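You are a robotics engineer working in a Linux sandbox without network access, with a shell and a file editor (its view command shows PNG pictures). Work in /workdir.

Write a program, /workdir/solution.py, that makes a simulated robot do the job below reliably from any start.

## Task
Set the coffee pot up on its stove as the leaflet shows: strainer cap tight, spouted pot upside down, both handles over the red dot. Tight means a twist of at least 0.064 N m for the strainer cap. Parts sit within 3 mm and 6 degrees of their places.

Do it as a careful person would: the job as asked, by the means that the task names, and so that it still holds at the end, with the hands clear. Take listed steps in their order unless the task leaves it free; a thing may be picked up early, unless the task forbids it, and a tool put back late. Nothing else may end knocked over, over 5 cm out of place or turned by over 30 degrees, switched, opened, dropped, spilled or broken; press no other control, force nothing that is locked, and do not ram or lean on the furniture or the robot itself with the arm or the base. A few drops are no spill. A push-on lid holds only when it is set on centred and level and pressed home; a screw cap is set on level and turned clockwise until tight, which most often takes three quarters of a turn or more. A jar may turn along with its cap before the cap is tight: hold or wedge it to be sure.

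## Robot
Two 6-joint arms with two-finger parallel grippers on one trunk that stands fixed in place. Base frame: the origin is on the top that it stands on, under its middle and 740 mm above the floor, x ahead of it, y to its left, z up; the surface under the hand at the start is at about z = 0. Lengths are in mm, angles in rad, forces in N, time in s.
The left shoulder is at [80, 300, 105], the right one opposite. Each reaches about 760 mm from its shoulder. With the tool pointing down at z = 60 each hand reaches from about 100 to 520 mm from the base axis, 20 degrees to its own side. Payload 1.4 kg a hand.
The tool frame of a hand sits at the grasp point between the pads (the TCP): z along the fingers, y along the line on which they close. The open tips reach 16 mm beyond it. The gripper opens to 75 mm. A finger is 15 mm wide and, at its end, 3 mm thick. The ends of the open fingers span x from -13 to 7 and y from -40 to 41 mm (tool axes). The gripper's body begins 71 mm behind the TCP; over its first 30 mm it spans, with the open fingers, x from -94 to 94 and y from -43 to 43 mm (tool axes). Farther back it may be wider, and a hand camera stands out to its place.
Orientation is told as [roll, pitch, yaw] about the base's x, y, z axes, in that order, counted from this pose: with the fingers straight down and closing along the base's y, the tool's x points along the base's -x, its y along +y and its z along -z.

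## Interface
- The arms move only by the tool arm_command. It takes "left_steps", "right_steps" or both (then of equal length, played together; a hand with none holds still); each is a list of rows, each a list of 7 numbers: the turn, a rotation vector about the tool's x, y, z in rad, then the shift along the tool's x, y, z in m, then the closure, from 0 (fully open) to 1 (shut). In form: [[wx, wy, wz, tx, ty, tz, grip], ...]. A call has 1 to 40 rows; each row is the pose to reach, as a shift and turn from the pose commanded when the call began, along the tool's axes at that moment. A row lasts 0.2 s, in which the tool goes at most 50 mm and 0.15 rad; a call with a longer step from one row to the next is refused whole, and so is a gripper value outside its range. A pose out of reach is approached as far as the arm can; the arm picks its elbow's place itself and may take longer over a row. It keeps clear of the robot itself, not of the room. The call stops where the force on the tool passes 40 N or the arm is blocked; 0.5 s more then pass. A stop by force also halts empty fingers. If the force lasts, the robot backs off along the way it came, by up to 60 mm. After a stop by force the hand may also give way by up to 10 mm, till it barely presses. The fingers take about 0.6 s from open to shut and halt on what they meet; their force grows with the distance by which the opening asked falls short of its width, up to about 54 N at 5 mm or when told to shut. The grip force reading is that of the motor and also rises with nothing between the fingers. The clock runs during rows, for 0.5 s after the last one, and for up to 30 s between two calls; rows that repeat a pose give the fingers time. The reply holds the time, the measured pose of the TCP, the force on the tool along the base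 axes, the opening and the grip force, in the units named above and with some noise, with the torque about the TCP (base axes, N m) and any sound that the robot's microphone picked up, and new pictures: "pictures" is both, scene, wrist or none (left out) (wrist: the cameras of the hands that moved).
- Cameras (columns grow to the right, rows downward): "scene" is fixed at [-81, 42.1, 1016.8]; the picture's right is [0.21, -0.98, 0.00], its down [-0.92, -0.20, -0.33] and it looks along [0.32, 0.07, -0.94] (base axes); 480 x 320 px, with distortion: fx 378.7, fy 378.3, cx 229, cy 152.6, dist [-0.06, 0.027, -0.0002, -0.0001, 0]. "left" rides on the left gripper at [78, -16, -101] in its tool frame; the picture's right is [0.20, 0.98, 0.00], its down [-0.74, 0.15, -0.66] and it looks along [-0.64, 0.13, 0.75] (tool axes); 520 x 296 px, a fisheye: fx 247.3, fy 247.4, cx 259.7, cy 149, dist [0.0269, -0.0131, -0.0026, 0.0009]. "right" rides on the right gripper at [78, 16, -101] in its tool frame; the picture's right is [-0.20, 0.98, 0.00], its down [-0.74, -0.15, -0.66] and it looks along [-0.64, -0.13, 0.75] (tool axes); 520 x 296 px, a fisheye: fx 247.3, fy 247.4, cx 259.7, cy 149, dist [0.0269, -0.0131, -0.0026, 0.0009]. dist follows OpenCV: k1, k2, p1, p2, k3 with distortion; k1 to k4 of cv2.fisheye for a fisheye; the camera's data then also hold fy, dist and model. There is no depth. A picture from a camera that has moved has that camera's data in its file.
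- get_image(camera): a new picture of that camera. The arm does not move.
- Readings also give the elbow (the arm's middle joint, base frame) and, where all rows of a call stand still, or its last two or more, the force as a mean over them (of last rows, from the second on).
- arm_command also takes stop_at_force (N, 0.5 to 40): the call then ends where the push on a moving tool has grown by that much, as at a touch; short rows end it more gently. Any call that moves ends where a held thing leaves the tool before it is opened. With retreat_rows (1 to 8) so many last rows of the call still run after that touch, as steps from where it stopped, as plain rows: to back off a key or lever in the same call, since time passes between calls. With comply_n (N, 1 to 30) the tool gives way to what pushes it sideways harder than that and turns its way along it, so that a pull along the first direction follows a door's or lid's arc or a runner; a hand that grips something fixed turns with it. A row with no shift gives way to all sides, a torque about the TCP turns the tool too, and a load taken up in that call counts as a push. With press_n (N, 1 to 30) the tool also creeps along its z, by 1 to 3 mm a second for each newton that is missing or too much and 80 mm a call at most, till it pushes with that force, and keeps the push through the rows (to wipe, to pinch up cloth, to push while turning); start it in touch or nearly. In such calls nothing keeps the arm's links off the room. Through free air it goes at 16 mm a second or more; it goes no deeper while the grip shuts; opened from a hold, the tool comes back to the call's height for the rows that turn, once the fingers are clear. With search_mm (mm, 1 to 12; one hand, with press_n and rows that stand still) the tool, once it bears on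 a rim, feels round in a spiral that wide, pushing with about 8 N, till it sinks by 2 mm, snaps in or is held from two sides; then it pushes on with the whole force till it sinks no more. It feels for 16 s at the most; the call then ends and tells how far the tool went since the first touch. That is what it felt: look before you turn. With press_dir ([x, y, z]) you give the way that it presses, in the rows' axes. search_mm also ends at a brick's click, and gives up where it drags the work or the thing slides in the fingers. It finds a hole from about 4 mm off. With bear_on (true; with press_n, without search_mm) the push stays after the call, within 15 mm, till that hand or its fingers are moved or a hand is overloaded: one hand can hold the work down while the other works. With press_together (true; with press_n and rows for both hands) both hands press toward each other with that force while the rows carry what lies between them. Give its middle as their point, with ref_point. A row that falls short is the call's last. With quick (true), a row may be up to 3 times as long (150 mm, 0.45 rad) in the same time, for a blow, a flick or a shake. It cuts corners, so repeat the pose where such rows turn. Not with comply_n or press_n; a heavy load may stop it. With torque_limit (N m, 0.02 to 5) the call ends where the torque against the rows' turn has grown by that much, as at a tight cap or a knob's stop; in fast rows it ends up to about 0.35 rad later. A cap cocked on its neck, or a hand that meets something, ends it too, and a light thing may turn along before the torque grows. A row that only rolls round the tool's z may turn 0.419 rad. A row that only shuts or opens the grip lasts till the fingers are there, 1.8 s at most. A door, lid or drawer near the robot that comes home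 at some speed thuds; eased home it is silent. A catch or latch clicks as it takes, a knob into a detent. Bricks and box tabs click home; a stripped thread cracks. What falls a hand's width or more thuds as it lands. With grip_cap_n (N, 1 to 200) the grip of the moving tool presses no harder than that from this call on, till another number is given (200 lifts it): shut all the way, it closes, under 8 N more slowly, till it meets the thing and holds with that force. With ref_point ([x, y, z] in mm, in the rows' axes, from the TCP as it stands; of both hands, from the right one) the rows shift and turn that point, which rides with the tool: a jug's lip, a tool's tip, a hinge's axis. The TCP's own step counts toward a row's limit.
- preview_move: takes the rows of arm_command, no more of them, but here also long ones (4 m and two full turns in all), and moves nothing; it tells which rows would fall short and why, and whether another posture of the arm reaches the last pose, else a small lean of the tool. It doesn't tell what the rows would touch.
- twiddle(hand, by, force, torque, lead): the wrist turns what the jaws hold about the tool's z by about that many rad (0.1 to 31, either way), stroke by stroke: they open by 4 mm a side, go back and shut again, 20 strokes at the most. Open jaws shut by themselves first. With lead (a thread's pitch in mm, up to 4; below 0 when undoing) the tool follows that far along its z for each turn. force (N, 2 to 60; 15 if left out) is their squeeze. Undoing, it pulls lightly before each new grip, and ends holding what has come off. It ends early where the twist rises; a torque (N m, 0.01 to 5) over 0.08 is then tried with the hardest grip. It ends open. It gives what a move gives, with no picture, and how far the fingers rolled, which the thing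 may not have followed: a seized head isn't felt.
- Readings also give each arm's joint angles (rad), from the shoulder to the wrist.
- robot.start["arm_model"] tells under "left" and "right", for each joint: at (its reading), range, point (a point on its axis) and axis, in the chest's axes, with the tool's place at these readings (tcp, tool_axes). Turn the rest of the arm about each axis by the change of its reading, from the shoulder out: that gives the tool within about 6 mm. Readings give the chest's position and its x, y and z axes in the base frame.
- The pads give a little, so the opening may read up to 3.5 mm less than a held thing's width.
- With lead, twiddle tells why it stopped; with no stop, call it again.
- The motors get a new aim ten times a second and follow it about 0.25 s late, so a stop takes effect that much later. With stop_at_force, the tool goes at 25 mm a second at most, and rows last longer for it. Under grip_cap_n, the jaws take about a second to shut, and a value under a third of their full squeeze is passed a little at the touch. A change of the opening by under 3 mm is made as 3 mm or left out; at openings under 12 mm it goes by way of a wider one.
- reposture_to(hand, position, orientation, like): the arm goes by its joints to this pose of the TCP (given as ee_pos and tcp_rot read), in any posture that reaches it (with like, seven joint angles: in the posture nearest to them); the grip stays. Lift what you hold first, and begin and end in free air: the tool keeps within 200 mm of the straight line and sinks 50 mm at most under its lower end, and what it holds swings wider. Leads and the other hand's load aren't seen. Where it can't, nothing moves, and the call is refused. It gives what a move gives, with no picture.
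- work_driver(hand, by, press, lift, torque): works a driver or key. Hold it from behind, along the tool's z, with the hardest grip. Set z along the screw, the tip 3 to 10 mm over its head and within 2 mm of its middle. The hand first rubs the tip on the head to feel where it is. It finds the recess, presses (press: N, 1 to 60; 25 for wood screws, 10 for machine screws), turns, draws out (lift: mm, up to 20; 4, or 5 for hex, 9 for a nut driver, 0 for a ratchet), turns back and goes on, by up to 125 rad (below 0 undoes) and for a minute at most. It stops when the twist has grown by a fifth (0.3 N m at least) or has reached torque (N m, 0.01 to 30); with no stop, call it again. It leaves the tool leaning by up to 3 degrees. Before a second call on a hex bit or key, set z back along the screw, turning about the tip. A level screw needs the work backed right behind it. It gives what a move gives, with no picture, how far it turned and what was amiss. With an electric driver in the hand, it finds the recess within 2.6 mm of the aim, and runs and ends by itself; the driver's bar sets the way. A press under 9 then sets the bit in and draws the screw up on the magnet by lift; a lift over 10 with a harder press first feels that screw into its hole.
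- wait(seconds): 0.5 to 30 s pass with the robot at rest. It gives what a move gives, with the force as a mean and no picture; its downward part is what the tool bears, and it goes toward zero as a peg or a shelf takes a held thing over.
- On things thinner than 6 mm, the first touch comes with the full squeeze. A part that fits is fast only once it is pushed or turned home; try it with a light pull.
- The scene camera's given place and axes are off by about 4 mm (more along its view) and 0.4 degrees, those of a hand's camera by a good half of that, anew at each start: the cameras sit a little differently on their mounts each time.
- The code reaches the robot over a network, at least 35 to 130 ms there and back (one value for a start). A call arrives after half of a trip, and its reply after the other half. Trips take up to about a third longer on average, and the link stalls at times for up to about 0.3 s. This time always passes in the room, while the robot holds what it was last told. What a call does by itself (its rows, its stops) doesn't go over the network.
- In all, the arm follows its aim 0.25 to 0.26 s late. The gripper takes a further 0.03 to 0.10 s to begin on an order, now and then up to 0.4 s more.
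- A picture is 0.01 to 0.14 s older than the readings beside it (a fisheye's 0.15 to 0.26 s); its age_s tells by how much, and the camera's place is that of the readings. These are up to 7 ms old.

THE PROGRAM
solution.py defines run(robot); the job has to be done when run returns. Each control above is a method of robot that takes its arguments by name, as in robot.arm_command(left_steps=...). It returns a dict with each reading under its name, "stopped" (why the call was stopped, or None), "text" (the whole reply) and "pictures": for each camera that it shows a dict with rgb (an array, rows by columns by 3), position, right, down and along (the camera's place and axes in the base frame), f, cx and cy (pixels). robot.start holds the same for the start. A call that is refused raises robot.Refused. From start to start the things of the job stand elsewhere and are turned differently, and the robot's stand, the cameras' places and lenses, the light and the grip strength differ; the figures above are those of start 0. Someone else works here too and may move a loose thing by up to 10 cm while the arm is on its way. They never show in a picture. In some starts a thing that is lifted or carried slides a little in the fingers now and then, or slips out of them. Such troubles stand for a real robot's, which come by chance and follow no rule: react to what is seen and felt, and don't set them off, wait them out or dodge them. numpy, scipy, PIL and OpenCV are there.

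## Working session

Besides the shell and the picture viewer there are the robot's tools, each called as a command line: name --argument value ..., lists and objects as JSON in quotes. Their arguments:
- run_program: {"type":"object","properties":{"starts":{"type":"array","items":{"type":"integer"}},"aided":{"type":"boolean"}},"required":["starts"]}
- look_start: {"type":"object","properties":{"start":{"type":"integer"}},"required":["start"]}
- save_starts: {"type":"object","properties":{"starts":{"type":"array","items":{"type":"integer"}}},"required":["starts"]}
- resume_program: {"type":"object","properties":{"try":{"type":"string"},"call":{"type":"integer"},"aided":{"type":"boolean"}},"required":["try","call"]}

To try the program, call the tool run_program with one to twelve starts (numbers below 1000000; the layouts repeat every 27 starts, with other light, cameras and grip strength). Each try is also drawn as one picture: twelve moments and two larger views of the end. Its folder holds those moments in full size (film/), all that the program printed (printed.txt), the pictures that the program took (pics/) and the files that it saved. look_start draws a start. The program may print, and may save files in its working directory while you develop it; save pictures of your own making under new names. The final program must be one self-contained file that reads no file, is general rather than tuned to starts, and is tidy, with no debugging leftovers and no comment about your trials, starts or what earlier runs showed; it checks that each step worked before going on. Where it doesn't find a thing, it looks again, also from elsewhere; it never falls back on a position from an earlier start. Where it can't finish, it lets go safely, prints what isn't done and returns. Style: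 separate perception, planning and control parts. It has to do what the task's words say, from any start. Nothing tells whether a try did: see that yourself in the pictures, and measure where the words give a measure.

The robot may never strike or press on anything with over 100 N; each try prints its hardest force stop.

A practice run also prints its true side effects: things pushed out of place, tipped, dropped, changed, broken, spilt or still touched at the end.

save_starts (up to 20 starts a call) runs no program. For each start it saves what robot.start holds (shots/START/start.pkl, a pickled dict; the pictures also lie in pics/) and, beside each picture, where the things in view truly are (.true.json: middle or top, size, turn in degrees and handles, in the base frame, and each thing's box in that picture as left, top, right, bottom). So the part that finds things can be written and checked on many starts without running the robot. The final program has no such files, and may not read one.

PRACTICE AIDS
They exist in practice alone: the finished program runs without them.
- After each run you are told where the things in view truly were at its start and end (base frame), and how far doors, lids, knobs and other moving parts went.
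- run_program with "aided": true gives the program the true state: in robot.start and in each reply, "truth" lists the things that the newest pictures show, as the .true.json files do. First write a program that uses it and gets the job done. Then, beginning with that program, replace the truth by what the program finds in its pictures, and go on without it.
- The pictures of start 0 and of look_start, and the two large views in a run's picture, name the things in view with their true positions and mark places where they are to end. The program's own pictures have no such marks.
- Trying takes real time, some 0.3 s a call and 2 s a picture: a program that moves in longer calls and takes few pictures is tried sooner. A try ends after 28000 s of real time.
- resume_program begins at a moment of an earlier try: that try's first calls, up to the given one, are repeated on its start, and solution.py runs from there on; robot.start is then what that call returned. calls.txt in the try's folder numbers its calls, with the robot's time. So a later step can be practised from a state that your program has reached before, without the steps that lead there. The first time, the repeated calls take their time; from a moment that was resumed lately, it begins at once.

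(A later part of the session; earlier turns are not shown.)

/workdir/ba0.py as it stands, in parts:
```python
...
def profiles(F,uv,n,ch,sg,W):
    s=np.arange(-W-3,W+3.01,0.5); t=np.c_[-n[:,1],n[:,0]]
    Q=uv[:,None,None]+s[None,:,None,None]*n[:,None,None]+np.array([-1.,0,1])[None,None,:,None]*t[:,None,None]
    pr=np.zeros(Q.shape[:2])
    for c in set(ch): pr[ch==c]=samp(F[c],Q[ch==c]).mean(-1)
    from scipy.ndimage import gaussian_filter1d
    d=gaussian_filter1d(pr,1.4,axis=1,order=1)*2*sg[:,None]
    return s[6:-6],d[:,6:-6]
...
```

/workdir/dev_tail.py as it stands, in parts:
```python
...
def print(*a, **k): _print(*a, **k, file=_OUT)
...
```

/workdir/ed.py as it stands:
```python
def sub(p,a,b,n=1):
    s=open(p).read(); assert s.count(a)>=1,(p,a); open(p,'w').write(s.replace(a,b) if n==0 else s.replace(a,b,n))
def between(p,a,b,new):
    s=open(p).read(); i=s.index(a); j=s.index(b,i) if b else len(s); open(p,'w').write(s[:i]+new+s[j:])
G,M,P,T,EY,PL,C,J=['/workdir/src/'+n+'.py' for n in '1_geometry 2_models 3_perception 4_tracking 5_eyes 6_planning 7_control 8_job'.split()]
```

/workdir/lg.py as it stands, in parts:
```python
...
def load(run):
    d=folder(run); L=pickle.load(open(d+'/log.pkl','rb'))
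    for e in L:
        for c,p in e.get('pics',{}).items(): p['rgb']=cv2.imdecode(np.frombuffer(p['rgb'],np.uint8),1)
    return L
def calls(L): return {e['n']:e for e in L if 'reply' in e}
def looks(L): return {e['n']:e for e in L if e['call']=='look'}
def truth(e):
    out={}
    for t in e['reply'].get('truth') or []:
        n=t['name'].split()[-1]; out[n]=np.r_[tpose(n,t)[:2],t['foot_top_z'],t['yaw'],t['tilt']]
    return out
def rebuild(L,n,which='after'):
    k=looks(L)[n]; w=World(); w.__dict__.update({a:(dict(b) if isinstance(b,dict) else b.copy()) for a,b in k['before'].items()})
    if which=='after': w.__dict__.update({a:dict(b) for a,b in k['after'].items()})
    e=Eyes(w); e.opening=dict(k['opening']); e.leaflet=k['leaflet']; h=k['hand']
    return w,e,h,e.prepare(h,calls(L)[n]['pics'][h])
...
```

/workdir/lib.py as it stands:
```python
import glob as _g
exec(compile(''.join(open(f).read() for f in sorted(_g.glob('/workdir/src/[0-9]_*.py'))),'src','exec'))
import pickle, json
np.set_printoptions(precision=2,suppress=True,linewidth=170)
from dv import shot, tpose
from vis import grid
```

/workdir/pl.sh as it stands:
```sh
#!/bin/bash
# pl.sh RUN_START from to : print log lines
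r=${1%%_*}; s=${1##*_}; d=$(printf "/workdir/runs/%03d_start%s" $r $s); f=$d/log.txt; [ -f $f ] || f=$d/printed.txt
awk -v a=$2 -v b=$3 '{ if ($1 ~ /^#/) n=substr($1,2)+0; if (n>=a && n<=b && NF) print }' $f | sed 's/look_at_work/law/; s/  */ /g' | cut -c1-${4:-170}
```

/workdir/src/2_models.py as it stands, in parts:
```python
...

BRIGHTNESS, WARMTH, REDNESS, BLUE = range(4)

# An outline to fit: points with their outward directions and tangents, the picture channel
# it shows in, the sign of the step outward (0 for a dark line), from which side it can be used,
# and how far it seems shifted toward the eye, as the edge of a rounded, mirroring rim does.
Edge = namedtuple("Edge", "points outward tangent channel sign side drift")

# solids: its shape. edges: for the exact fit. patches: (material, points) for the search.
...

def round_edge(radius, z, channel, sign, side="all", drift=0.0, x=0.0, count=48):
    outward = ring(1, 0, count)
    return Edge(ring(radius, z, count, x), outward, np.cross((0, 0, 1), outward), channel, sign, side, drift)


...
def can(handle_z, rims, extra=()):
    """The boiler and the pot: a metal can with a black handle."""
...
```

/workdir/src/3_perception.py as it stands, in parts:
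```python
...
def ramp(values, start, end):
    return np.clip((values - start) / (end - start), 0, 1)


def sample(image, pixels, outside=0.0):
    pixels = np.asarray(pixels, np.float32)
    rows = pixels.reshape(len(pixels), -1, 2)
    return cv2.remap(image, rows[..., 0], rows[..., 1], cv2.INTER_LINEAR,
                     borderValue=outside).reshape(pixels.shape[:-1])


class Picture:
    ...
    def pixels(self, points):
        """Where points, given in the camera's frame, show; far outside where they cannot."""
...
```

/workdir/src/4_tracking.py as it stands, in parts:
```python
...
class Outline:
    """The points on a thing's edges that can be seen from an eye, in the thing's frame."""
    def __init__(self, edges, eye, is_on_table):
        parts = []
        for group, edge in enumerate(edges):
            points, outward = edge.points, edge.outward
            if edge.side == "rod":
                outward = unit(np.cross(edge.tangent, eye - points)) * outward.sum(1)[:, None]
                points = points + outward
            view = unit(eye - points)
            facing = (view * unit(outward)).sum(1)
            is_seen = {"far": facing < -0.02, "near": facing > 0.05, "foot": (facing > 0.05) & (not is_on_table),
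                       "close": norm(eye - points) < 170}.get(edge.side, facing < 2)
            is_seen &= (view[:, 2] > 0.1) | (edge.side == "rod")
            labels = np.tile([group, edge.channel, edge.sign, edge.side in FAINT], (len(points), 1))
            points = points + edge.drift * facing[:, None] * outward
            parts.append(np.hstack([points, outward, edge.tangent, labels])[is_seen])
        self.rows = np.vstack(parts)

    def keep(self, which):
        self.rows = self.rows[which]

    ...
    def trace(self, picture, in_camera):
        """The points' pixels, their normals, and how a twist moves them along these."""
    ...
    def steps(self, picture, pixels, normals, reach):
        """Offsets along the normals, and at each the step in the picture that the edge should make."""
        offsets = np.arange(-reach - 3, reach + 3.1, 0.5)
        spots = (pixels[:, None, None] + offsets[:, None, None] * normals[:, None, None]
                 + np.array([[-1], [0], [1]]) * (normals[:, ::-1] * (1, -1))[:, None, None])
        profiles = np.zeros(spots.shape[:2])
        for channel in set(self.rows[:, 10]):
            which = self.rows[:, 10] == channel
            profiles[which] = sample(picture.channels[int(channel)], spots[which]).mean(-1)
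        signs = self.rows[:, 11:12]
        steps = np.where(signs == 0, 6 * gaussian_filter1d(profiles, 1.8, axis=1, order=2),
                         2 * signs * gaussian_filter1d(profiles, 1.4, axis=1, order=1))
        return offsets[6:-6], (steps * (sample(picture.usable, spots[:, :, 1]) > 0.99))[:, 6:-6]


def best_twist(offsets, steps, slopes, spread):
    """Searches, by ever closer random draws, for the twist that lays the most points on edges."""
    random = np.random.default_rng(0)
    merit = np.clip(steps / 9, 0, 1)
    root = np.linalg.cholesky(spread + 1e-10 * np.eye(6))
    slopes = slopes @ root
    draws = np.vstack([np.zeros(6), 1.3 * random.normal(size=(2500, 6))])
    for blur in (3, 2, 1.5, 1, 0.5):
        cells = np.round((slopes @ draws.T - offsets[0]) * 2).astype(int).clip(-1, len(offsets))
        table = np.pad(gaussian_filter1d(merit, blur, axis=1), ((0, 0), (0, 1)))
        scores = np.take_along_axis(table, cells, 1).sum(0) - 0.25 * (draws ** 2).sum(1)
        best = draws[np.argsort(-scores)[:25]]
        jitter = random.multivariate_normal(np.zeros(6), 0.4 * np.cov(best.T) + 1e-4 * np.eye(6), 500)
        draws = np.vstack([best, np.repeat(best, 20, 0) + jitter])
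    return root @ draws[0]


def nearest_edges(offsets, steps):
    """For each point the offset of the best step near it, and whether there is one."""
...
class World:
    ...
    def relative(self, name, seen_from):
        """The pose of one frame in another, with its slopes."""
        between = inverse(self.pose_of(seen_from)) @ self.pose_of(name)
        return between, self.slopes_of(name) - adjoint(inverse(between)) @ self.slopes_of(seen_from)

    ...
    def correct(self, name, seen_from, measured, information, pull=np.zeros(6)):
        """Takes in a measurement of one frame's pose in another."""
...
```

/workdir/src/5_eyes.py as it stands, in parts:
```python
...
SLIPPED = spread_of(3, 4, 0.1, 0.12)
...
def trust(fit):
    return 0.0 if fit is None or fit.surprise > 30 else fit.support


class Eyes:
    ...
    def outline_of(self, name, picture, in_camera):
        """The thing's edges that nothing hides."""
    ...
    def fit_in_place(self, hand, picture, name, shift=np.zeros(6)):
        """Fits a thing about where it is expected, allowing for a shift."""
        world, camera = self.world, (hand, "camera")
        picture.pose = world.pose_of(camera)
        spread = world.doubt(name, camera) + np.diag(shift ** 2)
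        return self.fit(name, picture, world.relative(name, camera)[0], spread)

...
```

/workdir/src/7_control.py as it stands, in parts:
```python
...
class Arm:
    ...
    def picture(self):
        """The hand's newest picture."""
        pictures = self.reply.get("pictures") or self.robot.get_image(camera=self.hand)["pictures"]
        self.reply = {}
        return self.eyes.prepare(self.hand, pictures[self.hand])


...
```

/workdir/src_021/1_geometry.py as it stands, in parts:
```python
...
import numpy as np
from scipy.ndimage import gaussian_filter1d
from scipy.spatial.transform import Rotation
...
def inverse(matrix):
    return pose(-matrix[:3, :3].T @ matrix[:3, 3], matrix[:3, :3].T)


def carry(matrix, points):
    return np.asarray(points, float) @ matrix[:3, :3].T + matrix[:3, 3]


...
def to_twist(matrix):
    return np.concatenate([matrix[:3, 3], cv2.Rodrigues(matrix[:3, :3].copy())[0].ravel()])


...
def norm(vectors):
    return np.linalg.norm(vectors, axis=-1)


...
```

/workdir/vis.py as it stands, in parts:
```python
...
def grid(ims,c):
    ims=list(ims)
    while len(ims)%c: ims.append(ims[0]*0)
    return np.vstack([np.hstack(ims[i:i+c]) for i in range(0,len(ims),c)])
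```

View /workdir/v/a.png

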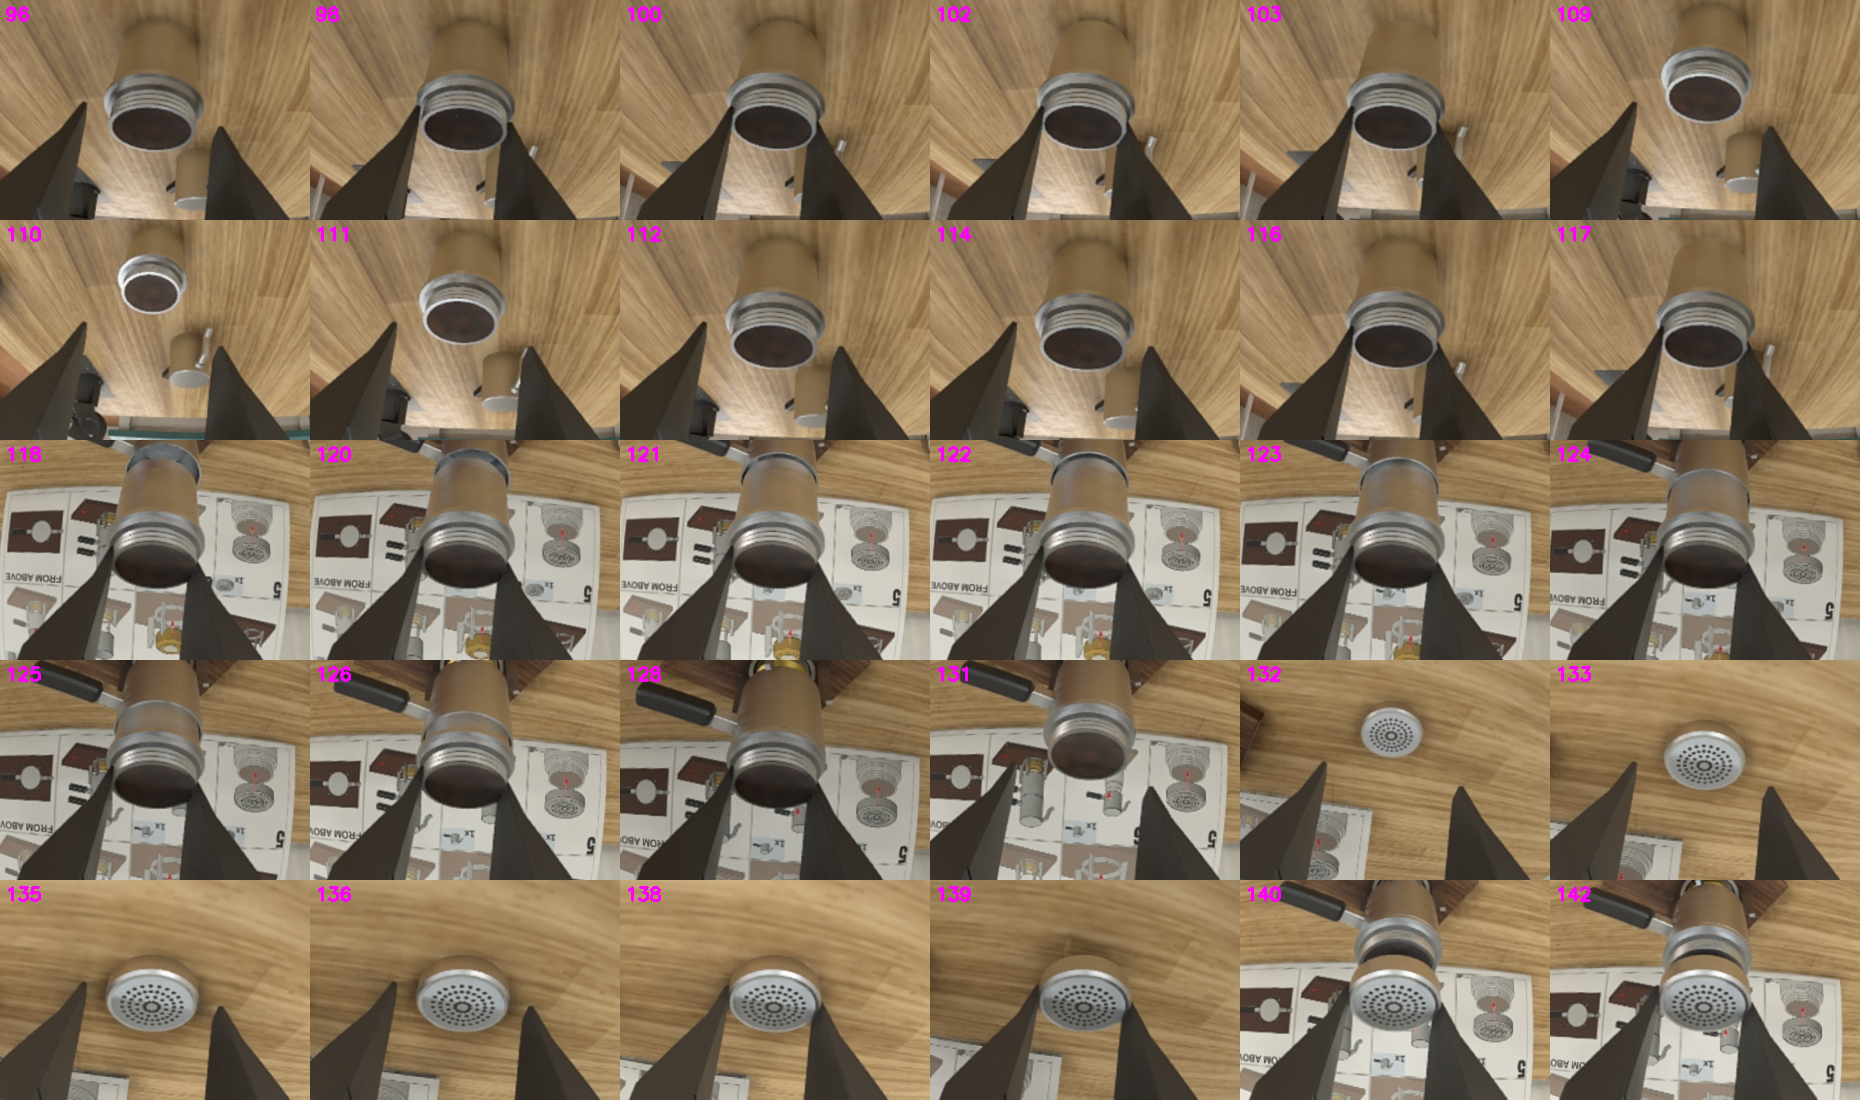

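```bash
cd /workdir && python3 - <<'E'
import cv2
from vis import grid
ims=[]
for n in (142,143,144,145,146,147,148,149,151,152,153,156,157,159,160,162,163,164):
    im=cv2.imread('runs/025_start3/pics/%03d_left.png'%n)[0:220,110:420].copy(); cv2.putText(im,str(n),(5,20),0,.6,(255,0,255),2); ims.append(im)
cv2.imwrite('v/a.png',grid(ims,6))
E
```

```text
(no output)
```

View /workdir/v/a.png

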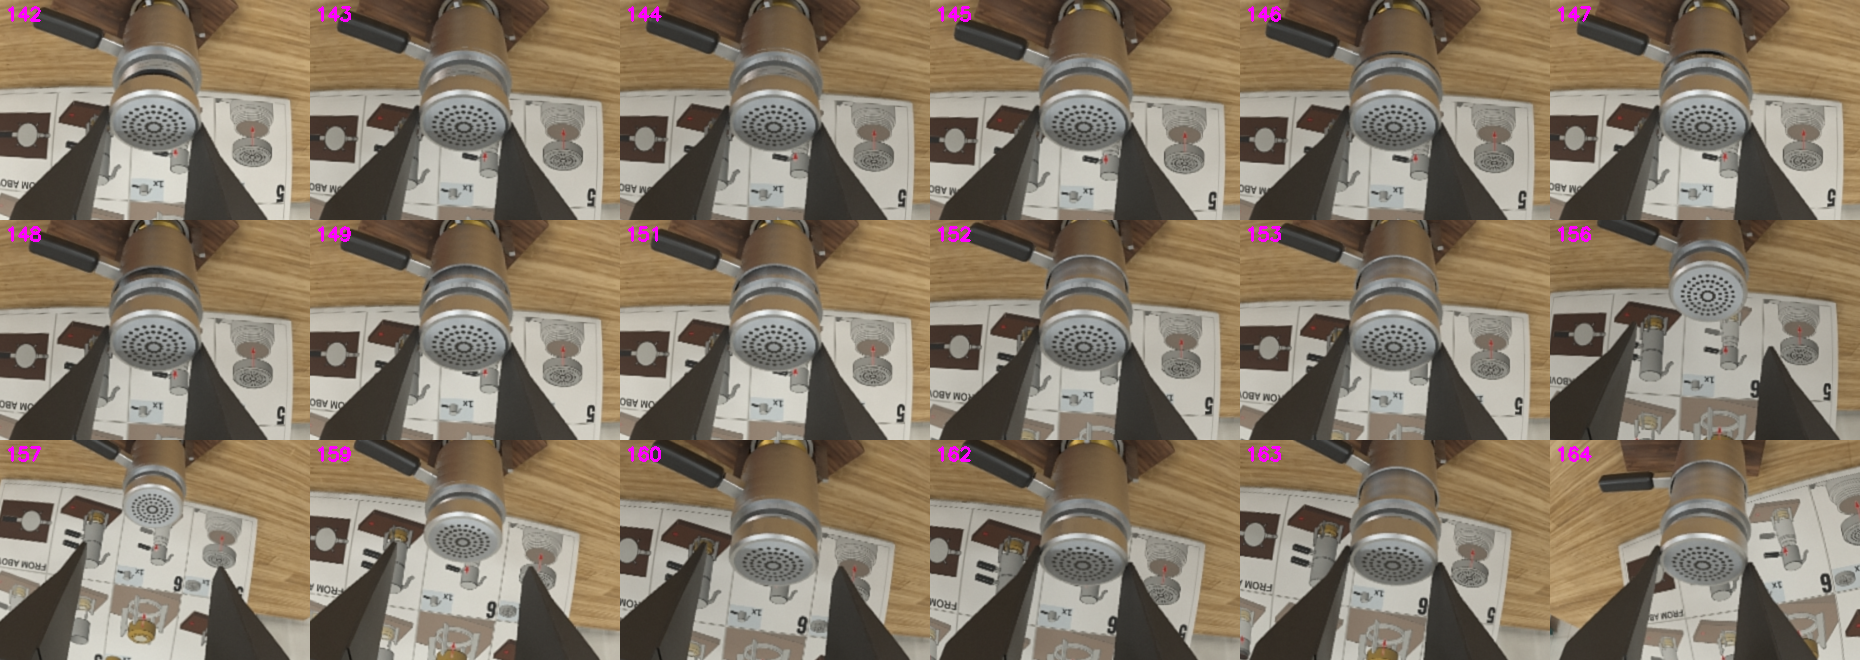

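```bash
cd /workdir
cat > t_slip.py <<'E'
from lg import *
for run in sys.argv[1:]:
    L=load(run); C=calls(L)
    for n,k in looks(L).items():
        if 'pics' not in C[n]: continue
        names=[x for x in k['first'] if k['before']['parent'].get(x) is not None]
        if not names: continue
        w,e,h,p=rebuild(L,n,'before'); T=truth(C[n])
        for name in names:
            f=e.fit_in_place(h,p,name)
            if f is None: continue
            if trust(f)<0.8:
                g=e.fit_in_place(h,p,name,SLIPPED)
                if trust(g)>max(trust(f)+.15,.6):
                    o=e.outline_of(name,p,f.pose); d=np.abs(o.trace(p,f.pose)[2]@to_twist(inverse(f.pose)@g.pose))[~o.is_faint]
                    t=to_twist(inverse(f.pose)@g.pose)
                    print(run,n,name,w.parent[name],'%.2f/%.0f %.2f/%.0f n%d'%(f.support,f.surprise,g.support,g.surprise,g.count),np.percentile(d,[50,80,95]).round(1),t[:3].round(1),np.degrees(t[3:]).round(0))
            if trust(f)>=.5: w.correct(name,(h,'camera'),f.pose,f.information,f.pull)
E
OMP_NUM_THREADS=1 python3 t_slip.py 26_2 26_3 26_4 26_5 2>&1 | cut -c1-130
```

```text
26_2 41 boiler left 0.64/2 0.98/3 n56 [0.4 0.6 0.8] [3.1 2.  2. ] [ 1. -1.  1.]
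26_2 176 basket boiler 0.60/0 0.86/5 n43 [0.3 0.5 1.7] [5.3 0.8 3.3] [ 1. -6. -0.]
26_2 181 cap basket 0.29/4 0.69/7 n64 [10.7 15.7 20.4] [-5.5 -1.4 -6.2] [ 0. -9.  0.]
26_2 203 basket boiler 0.65/1 0.85/3 n46 [0.3 1.  1.4] [ 4.7 -0.   1.9] [-0. -5. -0.]
26_2 207 basket boiler 0.58/4 0.83/1 n36 [0.4 0.7 0.9] [1.8 1.  1.4] [ 1. -2. -0.]
26_2 237 cap basket 0.14/15 0.72/14 n53 [ 7.6 11.6 12.6] [-5.6 -3.3  1.9] [-1. -1.  1.]
26_2 255 cap basket 1.00/43 1.00/7 n64 [0.3 0.4 0.5] [-0.3 -0.1 -0. ] [-0.  0.  6.]
26_2 287 cap basket 0.45/25 1.00/5 n64 [0.3 0.4 0.5] [-0.1  0.3  0. ] [0. 0. 1.]
26_2 309 cap basket 0.08/16 0.66/13 n64 [14.8 17.2 20.1] [ -6.2  -9.4 -12. ] [-3. -5.  0.]
26_2 313 cap basket 0.70/1 1.00/1 n18 [0.6 1.5 1.6] [-1.2  0.4  0.2] [1. 4. 0.]
26_2 356 pot right 0.72/0 0.92/0 n60 [0.1 0.4 0.5] [ 1.7 -0.5  0.5] [ 0. -0. -0.]
26_2 364 basket boiler 0.73/1 0.88/1 n33 [0.2 0.3 0.3] [0.4 1.6 1.8] [2. 1. 0.]
26_2 376 pot right 0.67/0 0.92/3 n58 [0.2 0.8 1.2] [ 4.7 -1.6  1.4] [ 0. -1. -0.]
26_3 80 basket boiler 0.42/2 0.78/4 n47 [0.5 1.  1.8] [1.8 6.1 1. ] [ 5. -2.  0.]
26_3 165 boiler stove 0.50/0 0.80/1 n8 [0.6 1.2 4. ] [ 0.1 -0.3 -3. ] [0. 5. 3.]
26_3 166 boiler stove 0.68/3 1.00/1 n17 [0.6 1.4 5.3] [ 1.2 -0.7 -1.3] [-1.  2.  1.]
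26_3 167 boiler stove 0.53/3 1.00/0 n15 [0.9 1.  1.1] [ 0.3  0.3 -0.8] [0. 2. 1.]
26_4 140 basket boiler 0.70/4 0.86/1 n39 [0.5 0.7 0.8] [-1.2  0.1  1.8] [-0. -1. -0.]
26_5 45 boiler left 0.48/6 0.91/1 n59 [ 0.5  8.6 10.7] [-1.1  0.3 -0.5] [-1.  5. -0.]
26_5 46 boiler left 0.21/3 0.89/1 n58 [1.4 3.8 5. ] [-2.3  0.1  0.3] [ 0.  3. -1.]
26_5 96 cap left 1.00/47 1.00/1 n42 [0.2 0.3 0.5] [ 0.5  0.9 -1. ] [ 1. -0. -0.]
```

```bash
cd /workdir && cat > t_foot.py <<'E'
from lg import *
# profile of colour steps across the foot arc of a part, at the estimated pose
name=sys.argv[1]; out=[]
for spec in sys.argv[2:]:
    run,ns=spec.split(':'); L=load(run); C=calls(L)
    for n in map(int,ns.split(',')):
        w,e,h,p=rebuild(L,n); g=w.relative(name,(h,'camera'))[0]
        im=cv2.resize(C[n]['pics'][h]['rgb'][...,::-1],None,fx=4,fy=4,interpolation=cv2.INTER_CUBIC).copy()
        o=Outline([round_edge(27.9,0,0,1,'foot')],inverse(g)[:3,3],False); u=p.pixels(carry(g,o.points))
        for v in u: cv2.circle(im,tuple(int(x) for x in ((v+.5)*4-.5)*8),8,(0,255,0),-1,cv2.LINE_AA,3)
        c=((u.min(0)+u.max(0))/2*4).astype(int); im=cv2.getRectSubPix(im,(460,300),(float(c[0]),float(c[1]))); cv2.putText(im,'%s %d'%(run,n),(5,20),0,.6,(255,0,255),2); out.append(im)
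cv2.imwrite('v/a.png',grid(out,4))
E
python3 t_foot.py boiler 26_1:48,53,55,58 26_2:48,60,94,96 26_4:48,52,54,99 26_5:46,47,49,52
```

```text
Traceback (most recent call last):
  File "/workdir/t_foot.py", line 7, in <module>
    w,e,h,p=rebuild(L,n); g=w.relative(name,(h,'camera'))[0]
            ~~~~~~~^^^^^
  File "/workdir/lg.py", line 18, in rebuild
    k=looks(L)[n]; w=World(); w.__dict__.update({a:(dict(b) if isinstance(b,dict) else b.copy()) for a,b in k['before'].items()})
      ~~~~~~~~^^^
KeyError: 52
```

View /workdir/v/a.png

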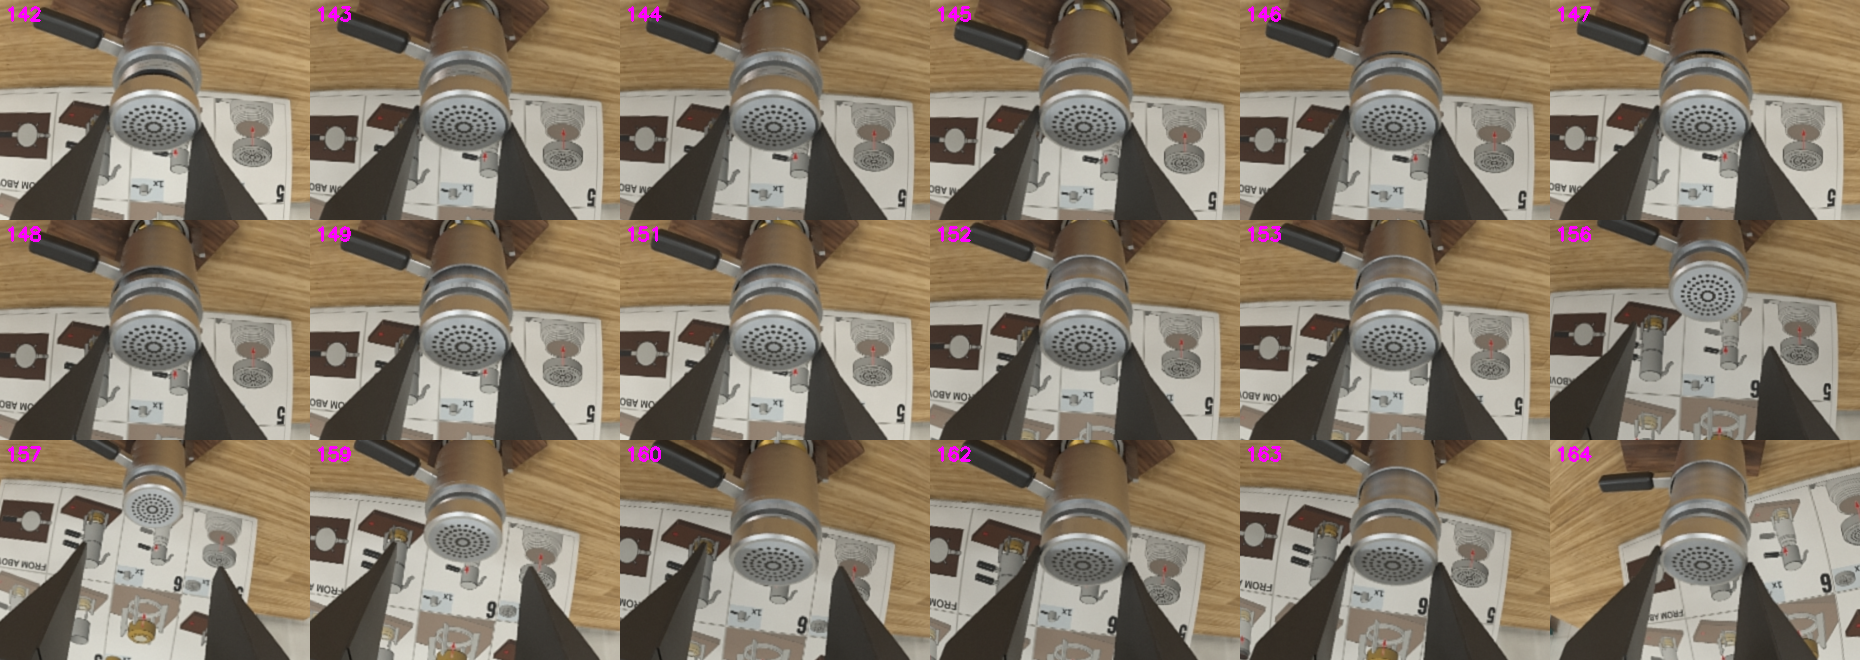

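```bash
cd /workdir && python3 t_foot.py boiler 26_1:48,53,55,58 26_2:48,60,94,96 26_4:48,52,54,99 26_5:45,46,47,49 && ./pl.sh 26_5 42 55
```

```text
#43 grip l boiler | boi 0.95/60/0 sto 0.84/56/0 bur 0.59/32/0 
#44 lift l boiler | boi 0.82/60/0 sto 0.89/56/1 bur 0.81/32/2 
#44 checkpoint boiler held left lean 0.12 merit 33
#45 law l boiler,stove | boi 0.48/59/6 boi 0.91/59/1 sto 0.85/48/1 bas 0.77/70/1 cap 0.88/64/8 MISS [ 0.2 -0.5 25.3] y-0.5 t7.3 true [ 2.6 -0.5 14. ] y2 t8
#46 law l boiler,stove | boi 0.21/57/3 boi 0.89/58/1 sto 0.86/50/1 bas 0.93/87/1 cap 0.92/64/2 pot 0.74/27/1 MISS [-3.9 1.6 17.8] y-0.8 t5.9 true [-1.7 0.9 9. ] y2 t6
#47 law l boiler,stove | boi 0.94/55/0 sto 0.80/50/1 bas 0.93/84/0 cap 0.95/64/1 pot 0.75/36/1 MISS [-2.3 -0.6 14.3] y-0.0 t2.8 true [-1.4 -1.6 10. ] y3 t3
#48 law l boiler,stove | boi 0.92/54/0 sto 0.84/50/1 bas 0.96/82/0 cap 1.00/64/0 pot 0.72/36/0 MISS [-1.2 -0.9 14. ] y-0.1 t2.4 true [-0.4 -1.4 10. ] y3 t2
#49 law l boiler,stove | boi 0.92/54/0 sto 0.81/52/0 bas 0.87/79/1 cap 0.91/64/0 pot 0.62/50/0 MISS [ 0.5 -0.8 14. ] y0.2 t1.9 true [ 1.6 -1.2 11. ] y3 t2
#50 law l boiler,stove | boi 0.96/54/0 sto 0.82/49/0 bas 0.93/90/1 cap 0.89/64/0 pot 0.72/36/0 MISS [-0.3 0.7 6.3] y0.1 t2.0 true [ 0.5 -0.3 3. ] y3 t2
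#51 law l boiler,stove | boi 0.96/54/0 sto 0.90/49/1 bas 0.97/88/0 cap 0.98/64/1 pot 0.70/33/0 MISS [-0.3 0.2 0.8] y-0.1 t1.9 true [ 0.5 -0.3 -2. ] y3 t2
#54 leave_on_stove l boiler | boi 0.92/88/0 sto 0.84/45/0 bas 0.87/92/0 cap 1.00/64/0 pot 0.55/20/0 MISS [-0.1 0.3 0. ] y-0.4 t-0.0 true [-0.5 -0.5 0. ] y3 t0
#54 checkpoint the basket in the boiler
#55 check l basket | bas 0.97/88/2 pot 0.74/87/3 
```

View /workdir/v/a.png

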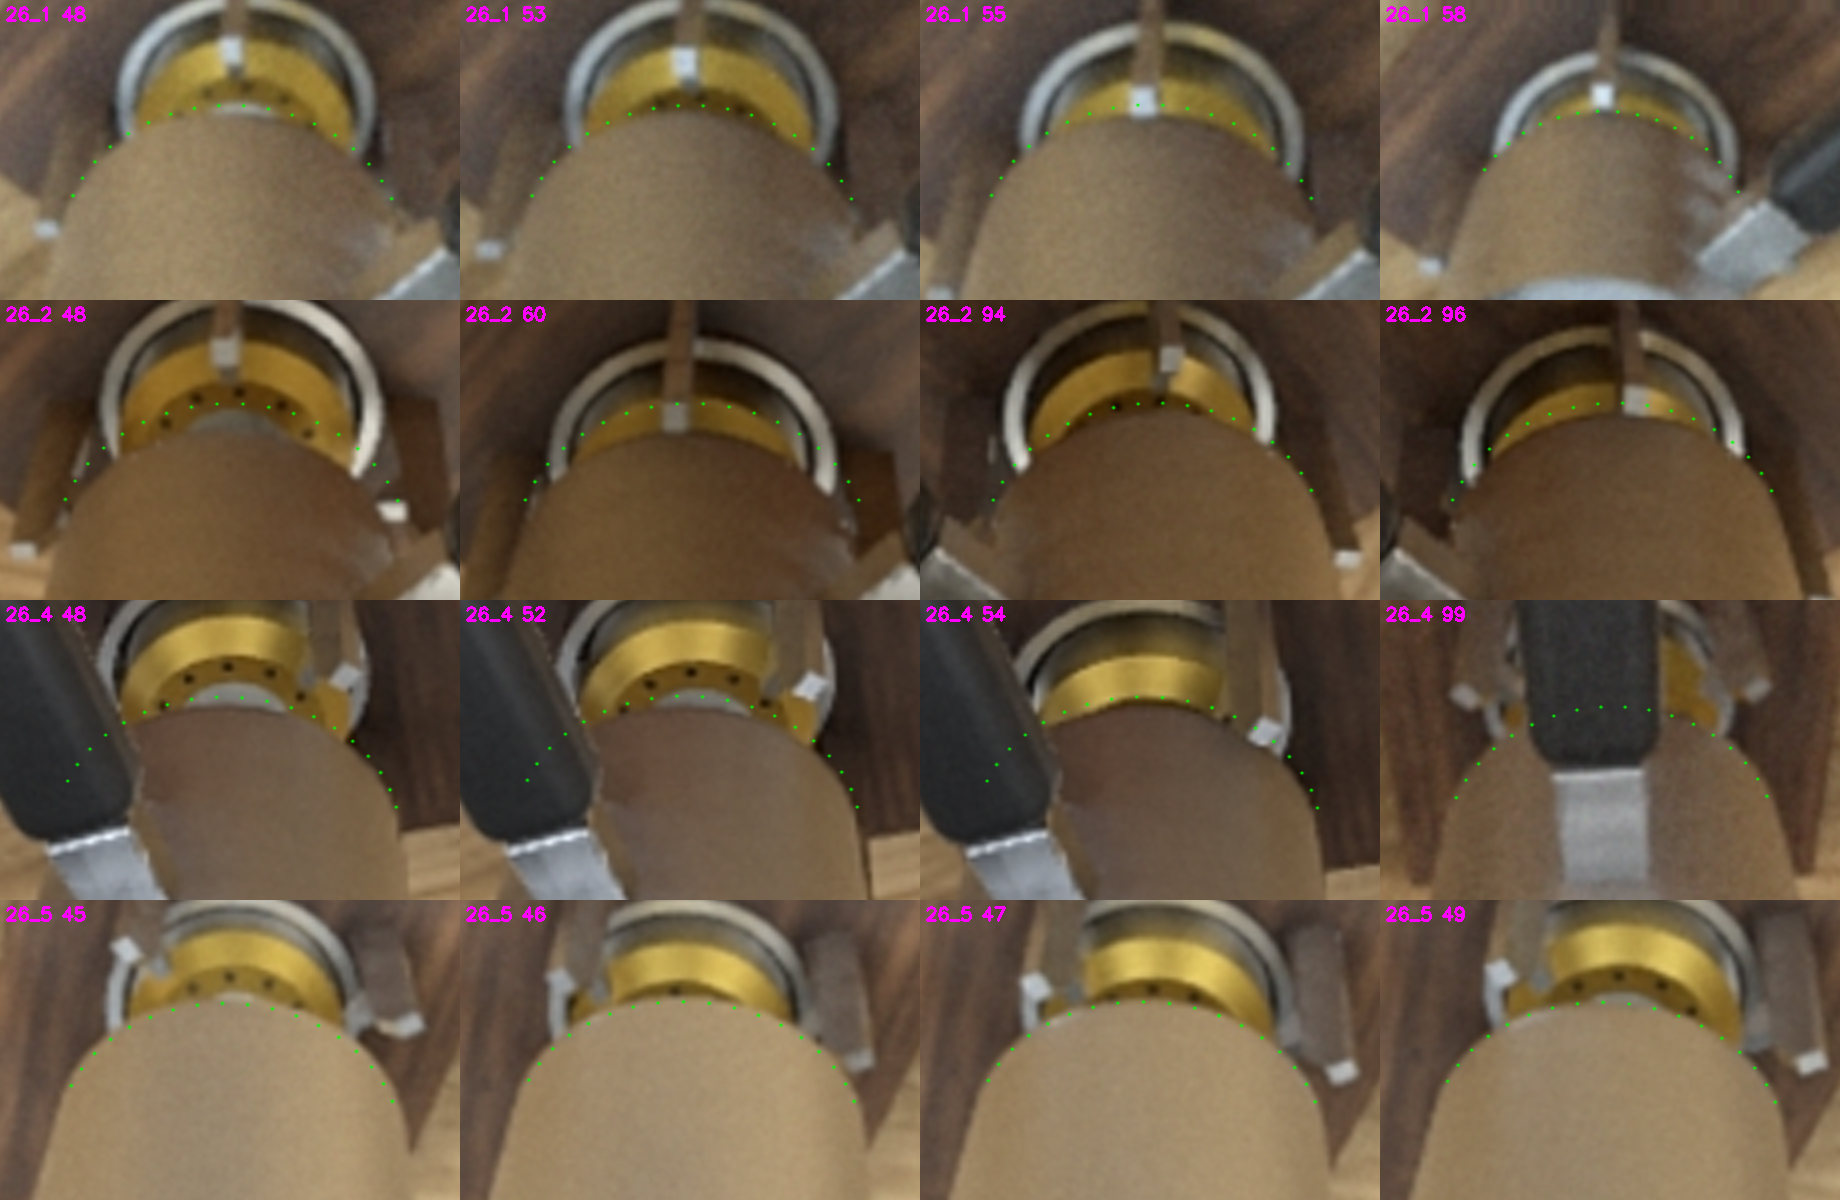

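```bash
cd /workdir && cp -r src src_026 && python3 - <<'E'
from ed import *
sub(G,"from scipy.ndimage import gaussian_filter1d","from scipy.ndimage import gaussian_filter1d, maximum_filter1d")
sub(M,"""BRIGHTNESS, WARMTH, REDNESS, BLUE = range(4)

# An outline to fit: points with their outward directions and tangents, the picture channel
# it shows in, the sign of the step outward (0 for a dark line), from which side it can be used,
# and how far it seems shifted toward the eye, as the edge of a rounded, mirroring rim does.
Edge = namedtuple("Edge", "points outward tangent channel sign side drift")""","""BRIGHTNESS, WARMTH, REDNESS, BLUE = range(4)
FALL, DARK_LINE, RISE, END_OF_SMOOTH = -1, 0, 1, 2

# An outline to fit: points with their outward directions and tangents, the picture channel
# it shows in, what that channel does on the way out, from which side it can be used, and how
# far it seems shifted toward the eye, as the edge of a rounded, mirroring rim does.
Edge = namedtuple("Edge", "points outward tangent channel look side drift")""")
s=open(M).read()
import re
s=s.replace("channel, sign","channel, look")
s=re.sub(r"(BRIGHTNESS|WARMTH|REDNESS), (-1|0|1)([,)])",lambda m:"%s, %s%s"%(m[1],{'-1':'FALL','0':'DARK_LINE','1':'RISE'}[m[2]],m[3]),s)
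s=s.replace("""can(43.7, [round_edge(27.9, 59.9, WARMTH, RISE, drift=0.55, count=64)])""","""can(43.7, [round_edge(27.9, 59.9, WARMTH, RISE, drift=0.55, count=64),
                         round_edge(27.5, 0.3, BRIGHTNESS, END_OF_SMOOTH, "foot", count=64)])""")
open(M,'w').write(s)
sub(T,"edge.channel, edge.sign,","edge.channel, edge.look,")
between(T,"        profiles = np.zeros(spots.shape[:2])","def best_twist",'''        profiles = np.array([sample(channel, spots).mean(-1) for channel in picture.channels[:BLUE]])
        slopes = 2 * gaussian_filter1d(profiles, 1.4, order=1)
        own, looks = (self.rows[:, 10].astype(int), np.arange(len(spots))), self.rows[:, 11:12]
        change = np.hypot(slopes[BRIGHTNESS], 0.7 * slopes[WARMTH])
        before = np.pad(maximum_filter1d(change, 5), ((0, 0), (7, 0)), "edge")[:, :-7]
        steps = np.select([looks == DARK_LINE, looks == END_OF_SMOOTH],
                          [6 * gaussian_filter1d(profiles[own], 1.8, order=2), (change - 2) * ramp(before, 7, 3.5)],
                          looks * slopes[own])
        return offsets[6:-6], (steps * (sample(picture.usable, spots[:, :, 1]) > 0.99))[:, 6:-6]


''')
E
grep -n "RISE\|FALL\|DARK" src/2_models.py | cut -c1-140
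cat > t_foot2.py <<'E'
from lg import *
# residual of the boiler's foot edge against the logged estimate
out=[]
for spec in sys.argv[1:]:
    run,ns=spec.split(':'); L=load(run); C=calls(L)
    for n in map(int,ns.split(',')):
        w,e,h,p=rebuild(L,n); g=w.relative('boiler',(h,'camera'))[0]
        o=e.outline_of('boiler',p,g); o.keep(o.is_faint); u,nn,_=o.trace(p,g); off,st=o.steps(p,u,nn,9)
        im=cv2.resize(C[n]['pics'][h]['rgb'][...,::-1],None,fx=4,fy=4,interpolation=cv2.INTER_CUBIC).copy()
        for v,m,s in zip(u,nn,st):
            for k in range(1,len(s)-1):
                if s[k]>3.5 and s[k]>=s[k-1] and s[k]>s[k+1]: cv2.circle(im,tuple(int(x) for x in ((v+m*off[k]+.5)*4-.5)*8),12,(0,255,0) if s[k]>9 else (0,0,255),-1,cv2.LINE_AA,3)
        c=((u.min(0)+u.max(0))/2*4).astype(int); im=cv2.getRectSubPix(im,(460,260),(float(c[0]),float(c[1]))); cv2.putText(im,'%s %d'%(run,n),(5,20),0,.6,(255,0,255),2); out.append(im)
cv2.imwrite('v/a.png',grid(out,4))
E
python3 t_foot2.py 26_1:47,53,55,58 26_2:42,48,94,96 26_4:46,52,54,99 26_5:44,46,47,54
```

```text
119:FALL, DARK_LINE, RISE, END_OF_SMOOTH = -1, 0, 1, 2
144:    return [straight_edge(corners[k], corners[(k + 1) % 4], outward[k], BRIGHTNESS, RISE, side)
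151:                            BRIGHTNESS, RISE, "rod", 12) for side in (-1, 1)]
168:        + [round_edge(27.2, 21.3, BRIGHTNESS, FALL, "far"), round_edge(23.95, 21.4, BRIGHTNESS, RISE, "near"),
169:           round_edge(7.05, 15.2, REDNESS, FALL, x=80.7, count=20)],
177:        [round_edge(10.95, 24.7, WARMTH, RISE, drift=1.5, count=32), round_edge(21.75, 0.4, WARMTH, FALL, "foot")],
179:    "boiler": can(43.7, [round_edge(27.9, 59.9, WARMTH, RISE, drift=0.55, count=64),
183:        [round_edge(21.05, 68.7, BRIGHTNESS, RISE, drift=1.3), round_edge(28.1, 52.6, WARMTH, RISE, "near"),
184:         round_edge(24.45, 58.5, BRIGHTNESS, DARK_LINE, "near"), round_edge(25.05, 0.5, WARMTH, FALL, "foot")],
189:        [round_edge(25.1, 13.2, WARMTH, RISE, drift=4.0, count=64), round_edge(25.4, 0, WARMTH, FALL, "foot"),
190:         round_edge(3.8, 13.7, BRIGHTNESS, DARK_LINE, "close", drift=1.9, count=12),
191:         round_edge(11.9, 13.7, BRIGHTNESS, DARK_LINE, "close", drift=1.9, count=32)],
193:    "pot": can(15.4, [round_edge(28.0, 59.7, WARMTH, RISE, drift=3.3, count=64),
194:                    round_edge(27.7, -1.5, WARMTH, FALL, "foot")],
```

View /workdir/v/a.png

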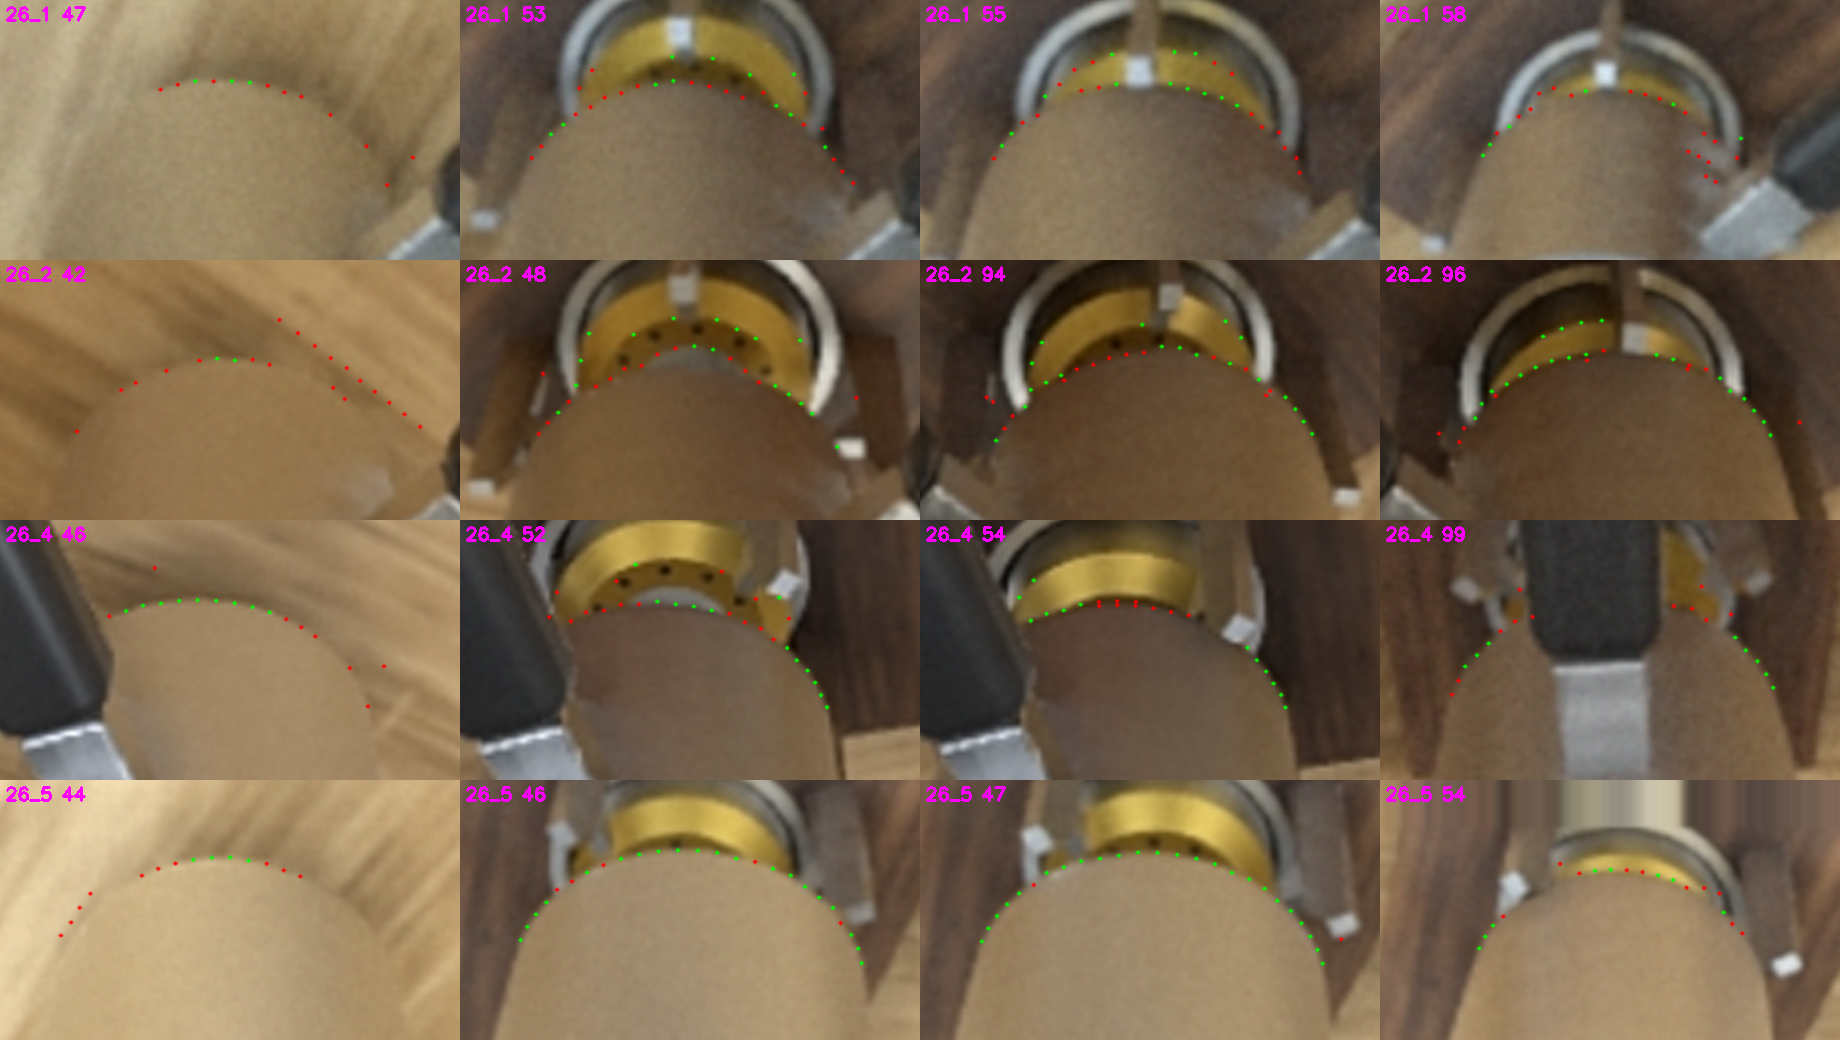

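```bash
cd /workdir && python3 - <<'E'
from ed import *
sub(T,"np.pad(maximum_filter1d(change, 5), ((0, 0), (7, 0)), \"edge\")[:, :-7]","np.pad(maximum_filter1d(change, 11), ((0, 0), (11, 0)))[:, :-11]")
E
cat > t_foot3.py <<'E'
from lg import *
A=[];B=[];R=[]
for run in sys.argv[1:]:
    L=load(run); C=calls(L); a0=len(A)
    for n,k in looks(L).items():
        if 'pics' not in C[n] or 'boiler' not in k['seen'] or k['after']['parent'].get('boiler') not in ('stove',None): continue
        T=truth(C[n])
        if 'boiler' not in T or T['boiler'][5]>0: continue
        w,e,h,p=rebuild(L,n); g=w.relative('boiler',(h,'camera'))[0]
        if norm(g[:3,3])>260: continue
        par=w.parent['boiler']; w.parent['boiler']='stove'; pose_=p.pose
        o=e.outline_of('boiler',p,g); o.keep(o.is_faint)
        if len(o.rows)<8: continue
        u,nn,sl=o.trace(p,g); m,f=nearest_edges(*o.steps(p,u,nn,3))
        if f.sum()<6: continue
        for i in np.nonzero(f)[0]: A.append([sl[i,:3]@o.rows[i,3:6],sl[i,2]]); B.append(m[i]); R.append(par is None)
    print(run,len(A)-a0,np.median(B[a0:]).round(2) if len(A)>a0 else '')
A,B,R=map(np.array,(A,B,R))
for name,sel in (('table',R),('stove',~R)):
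    w=np.ones(sel.sum())
    for _ in range(8):
        x=np.linalg.lstsq(A[sel]*w[:,None],B[sel]*w,rcond=None)[0]; r=B[sel]-A[sel]@x; w=1/np.sqrt(1+(r/.5)**2)
    print(name,sel.sum(),'dr,dz',x,'mad',np.median(abs(r)).round(2),'median px',np.median(B[sel]).round(2))
E
OMP_NUM_THREADS=1 python3 t_foot3.py 26_1 26_2 26_3 26_4 26_5 21_0 21_1 21_2 21_3 21_4
```

```text
26_1 66 0.6
26_2 587 0.9
26_3 318 0.95
26_4 177 0.63
26_5 159 0.68
21_0 186 0.44
21_1 559 0.64
21_2 316 0.67
21_3 515 0.71
21_4 0 
table 478 dr,dz [ 0.049 -0.37 ] mad 0.5 median px 0.34
stove 2405 dr,dz [ 0.562 -0.439] mad 0.54 median px 0.8
```

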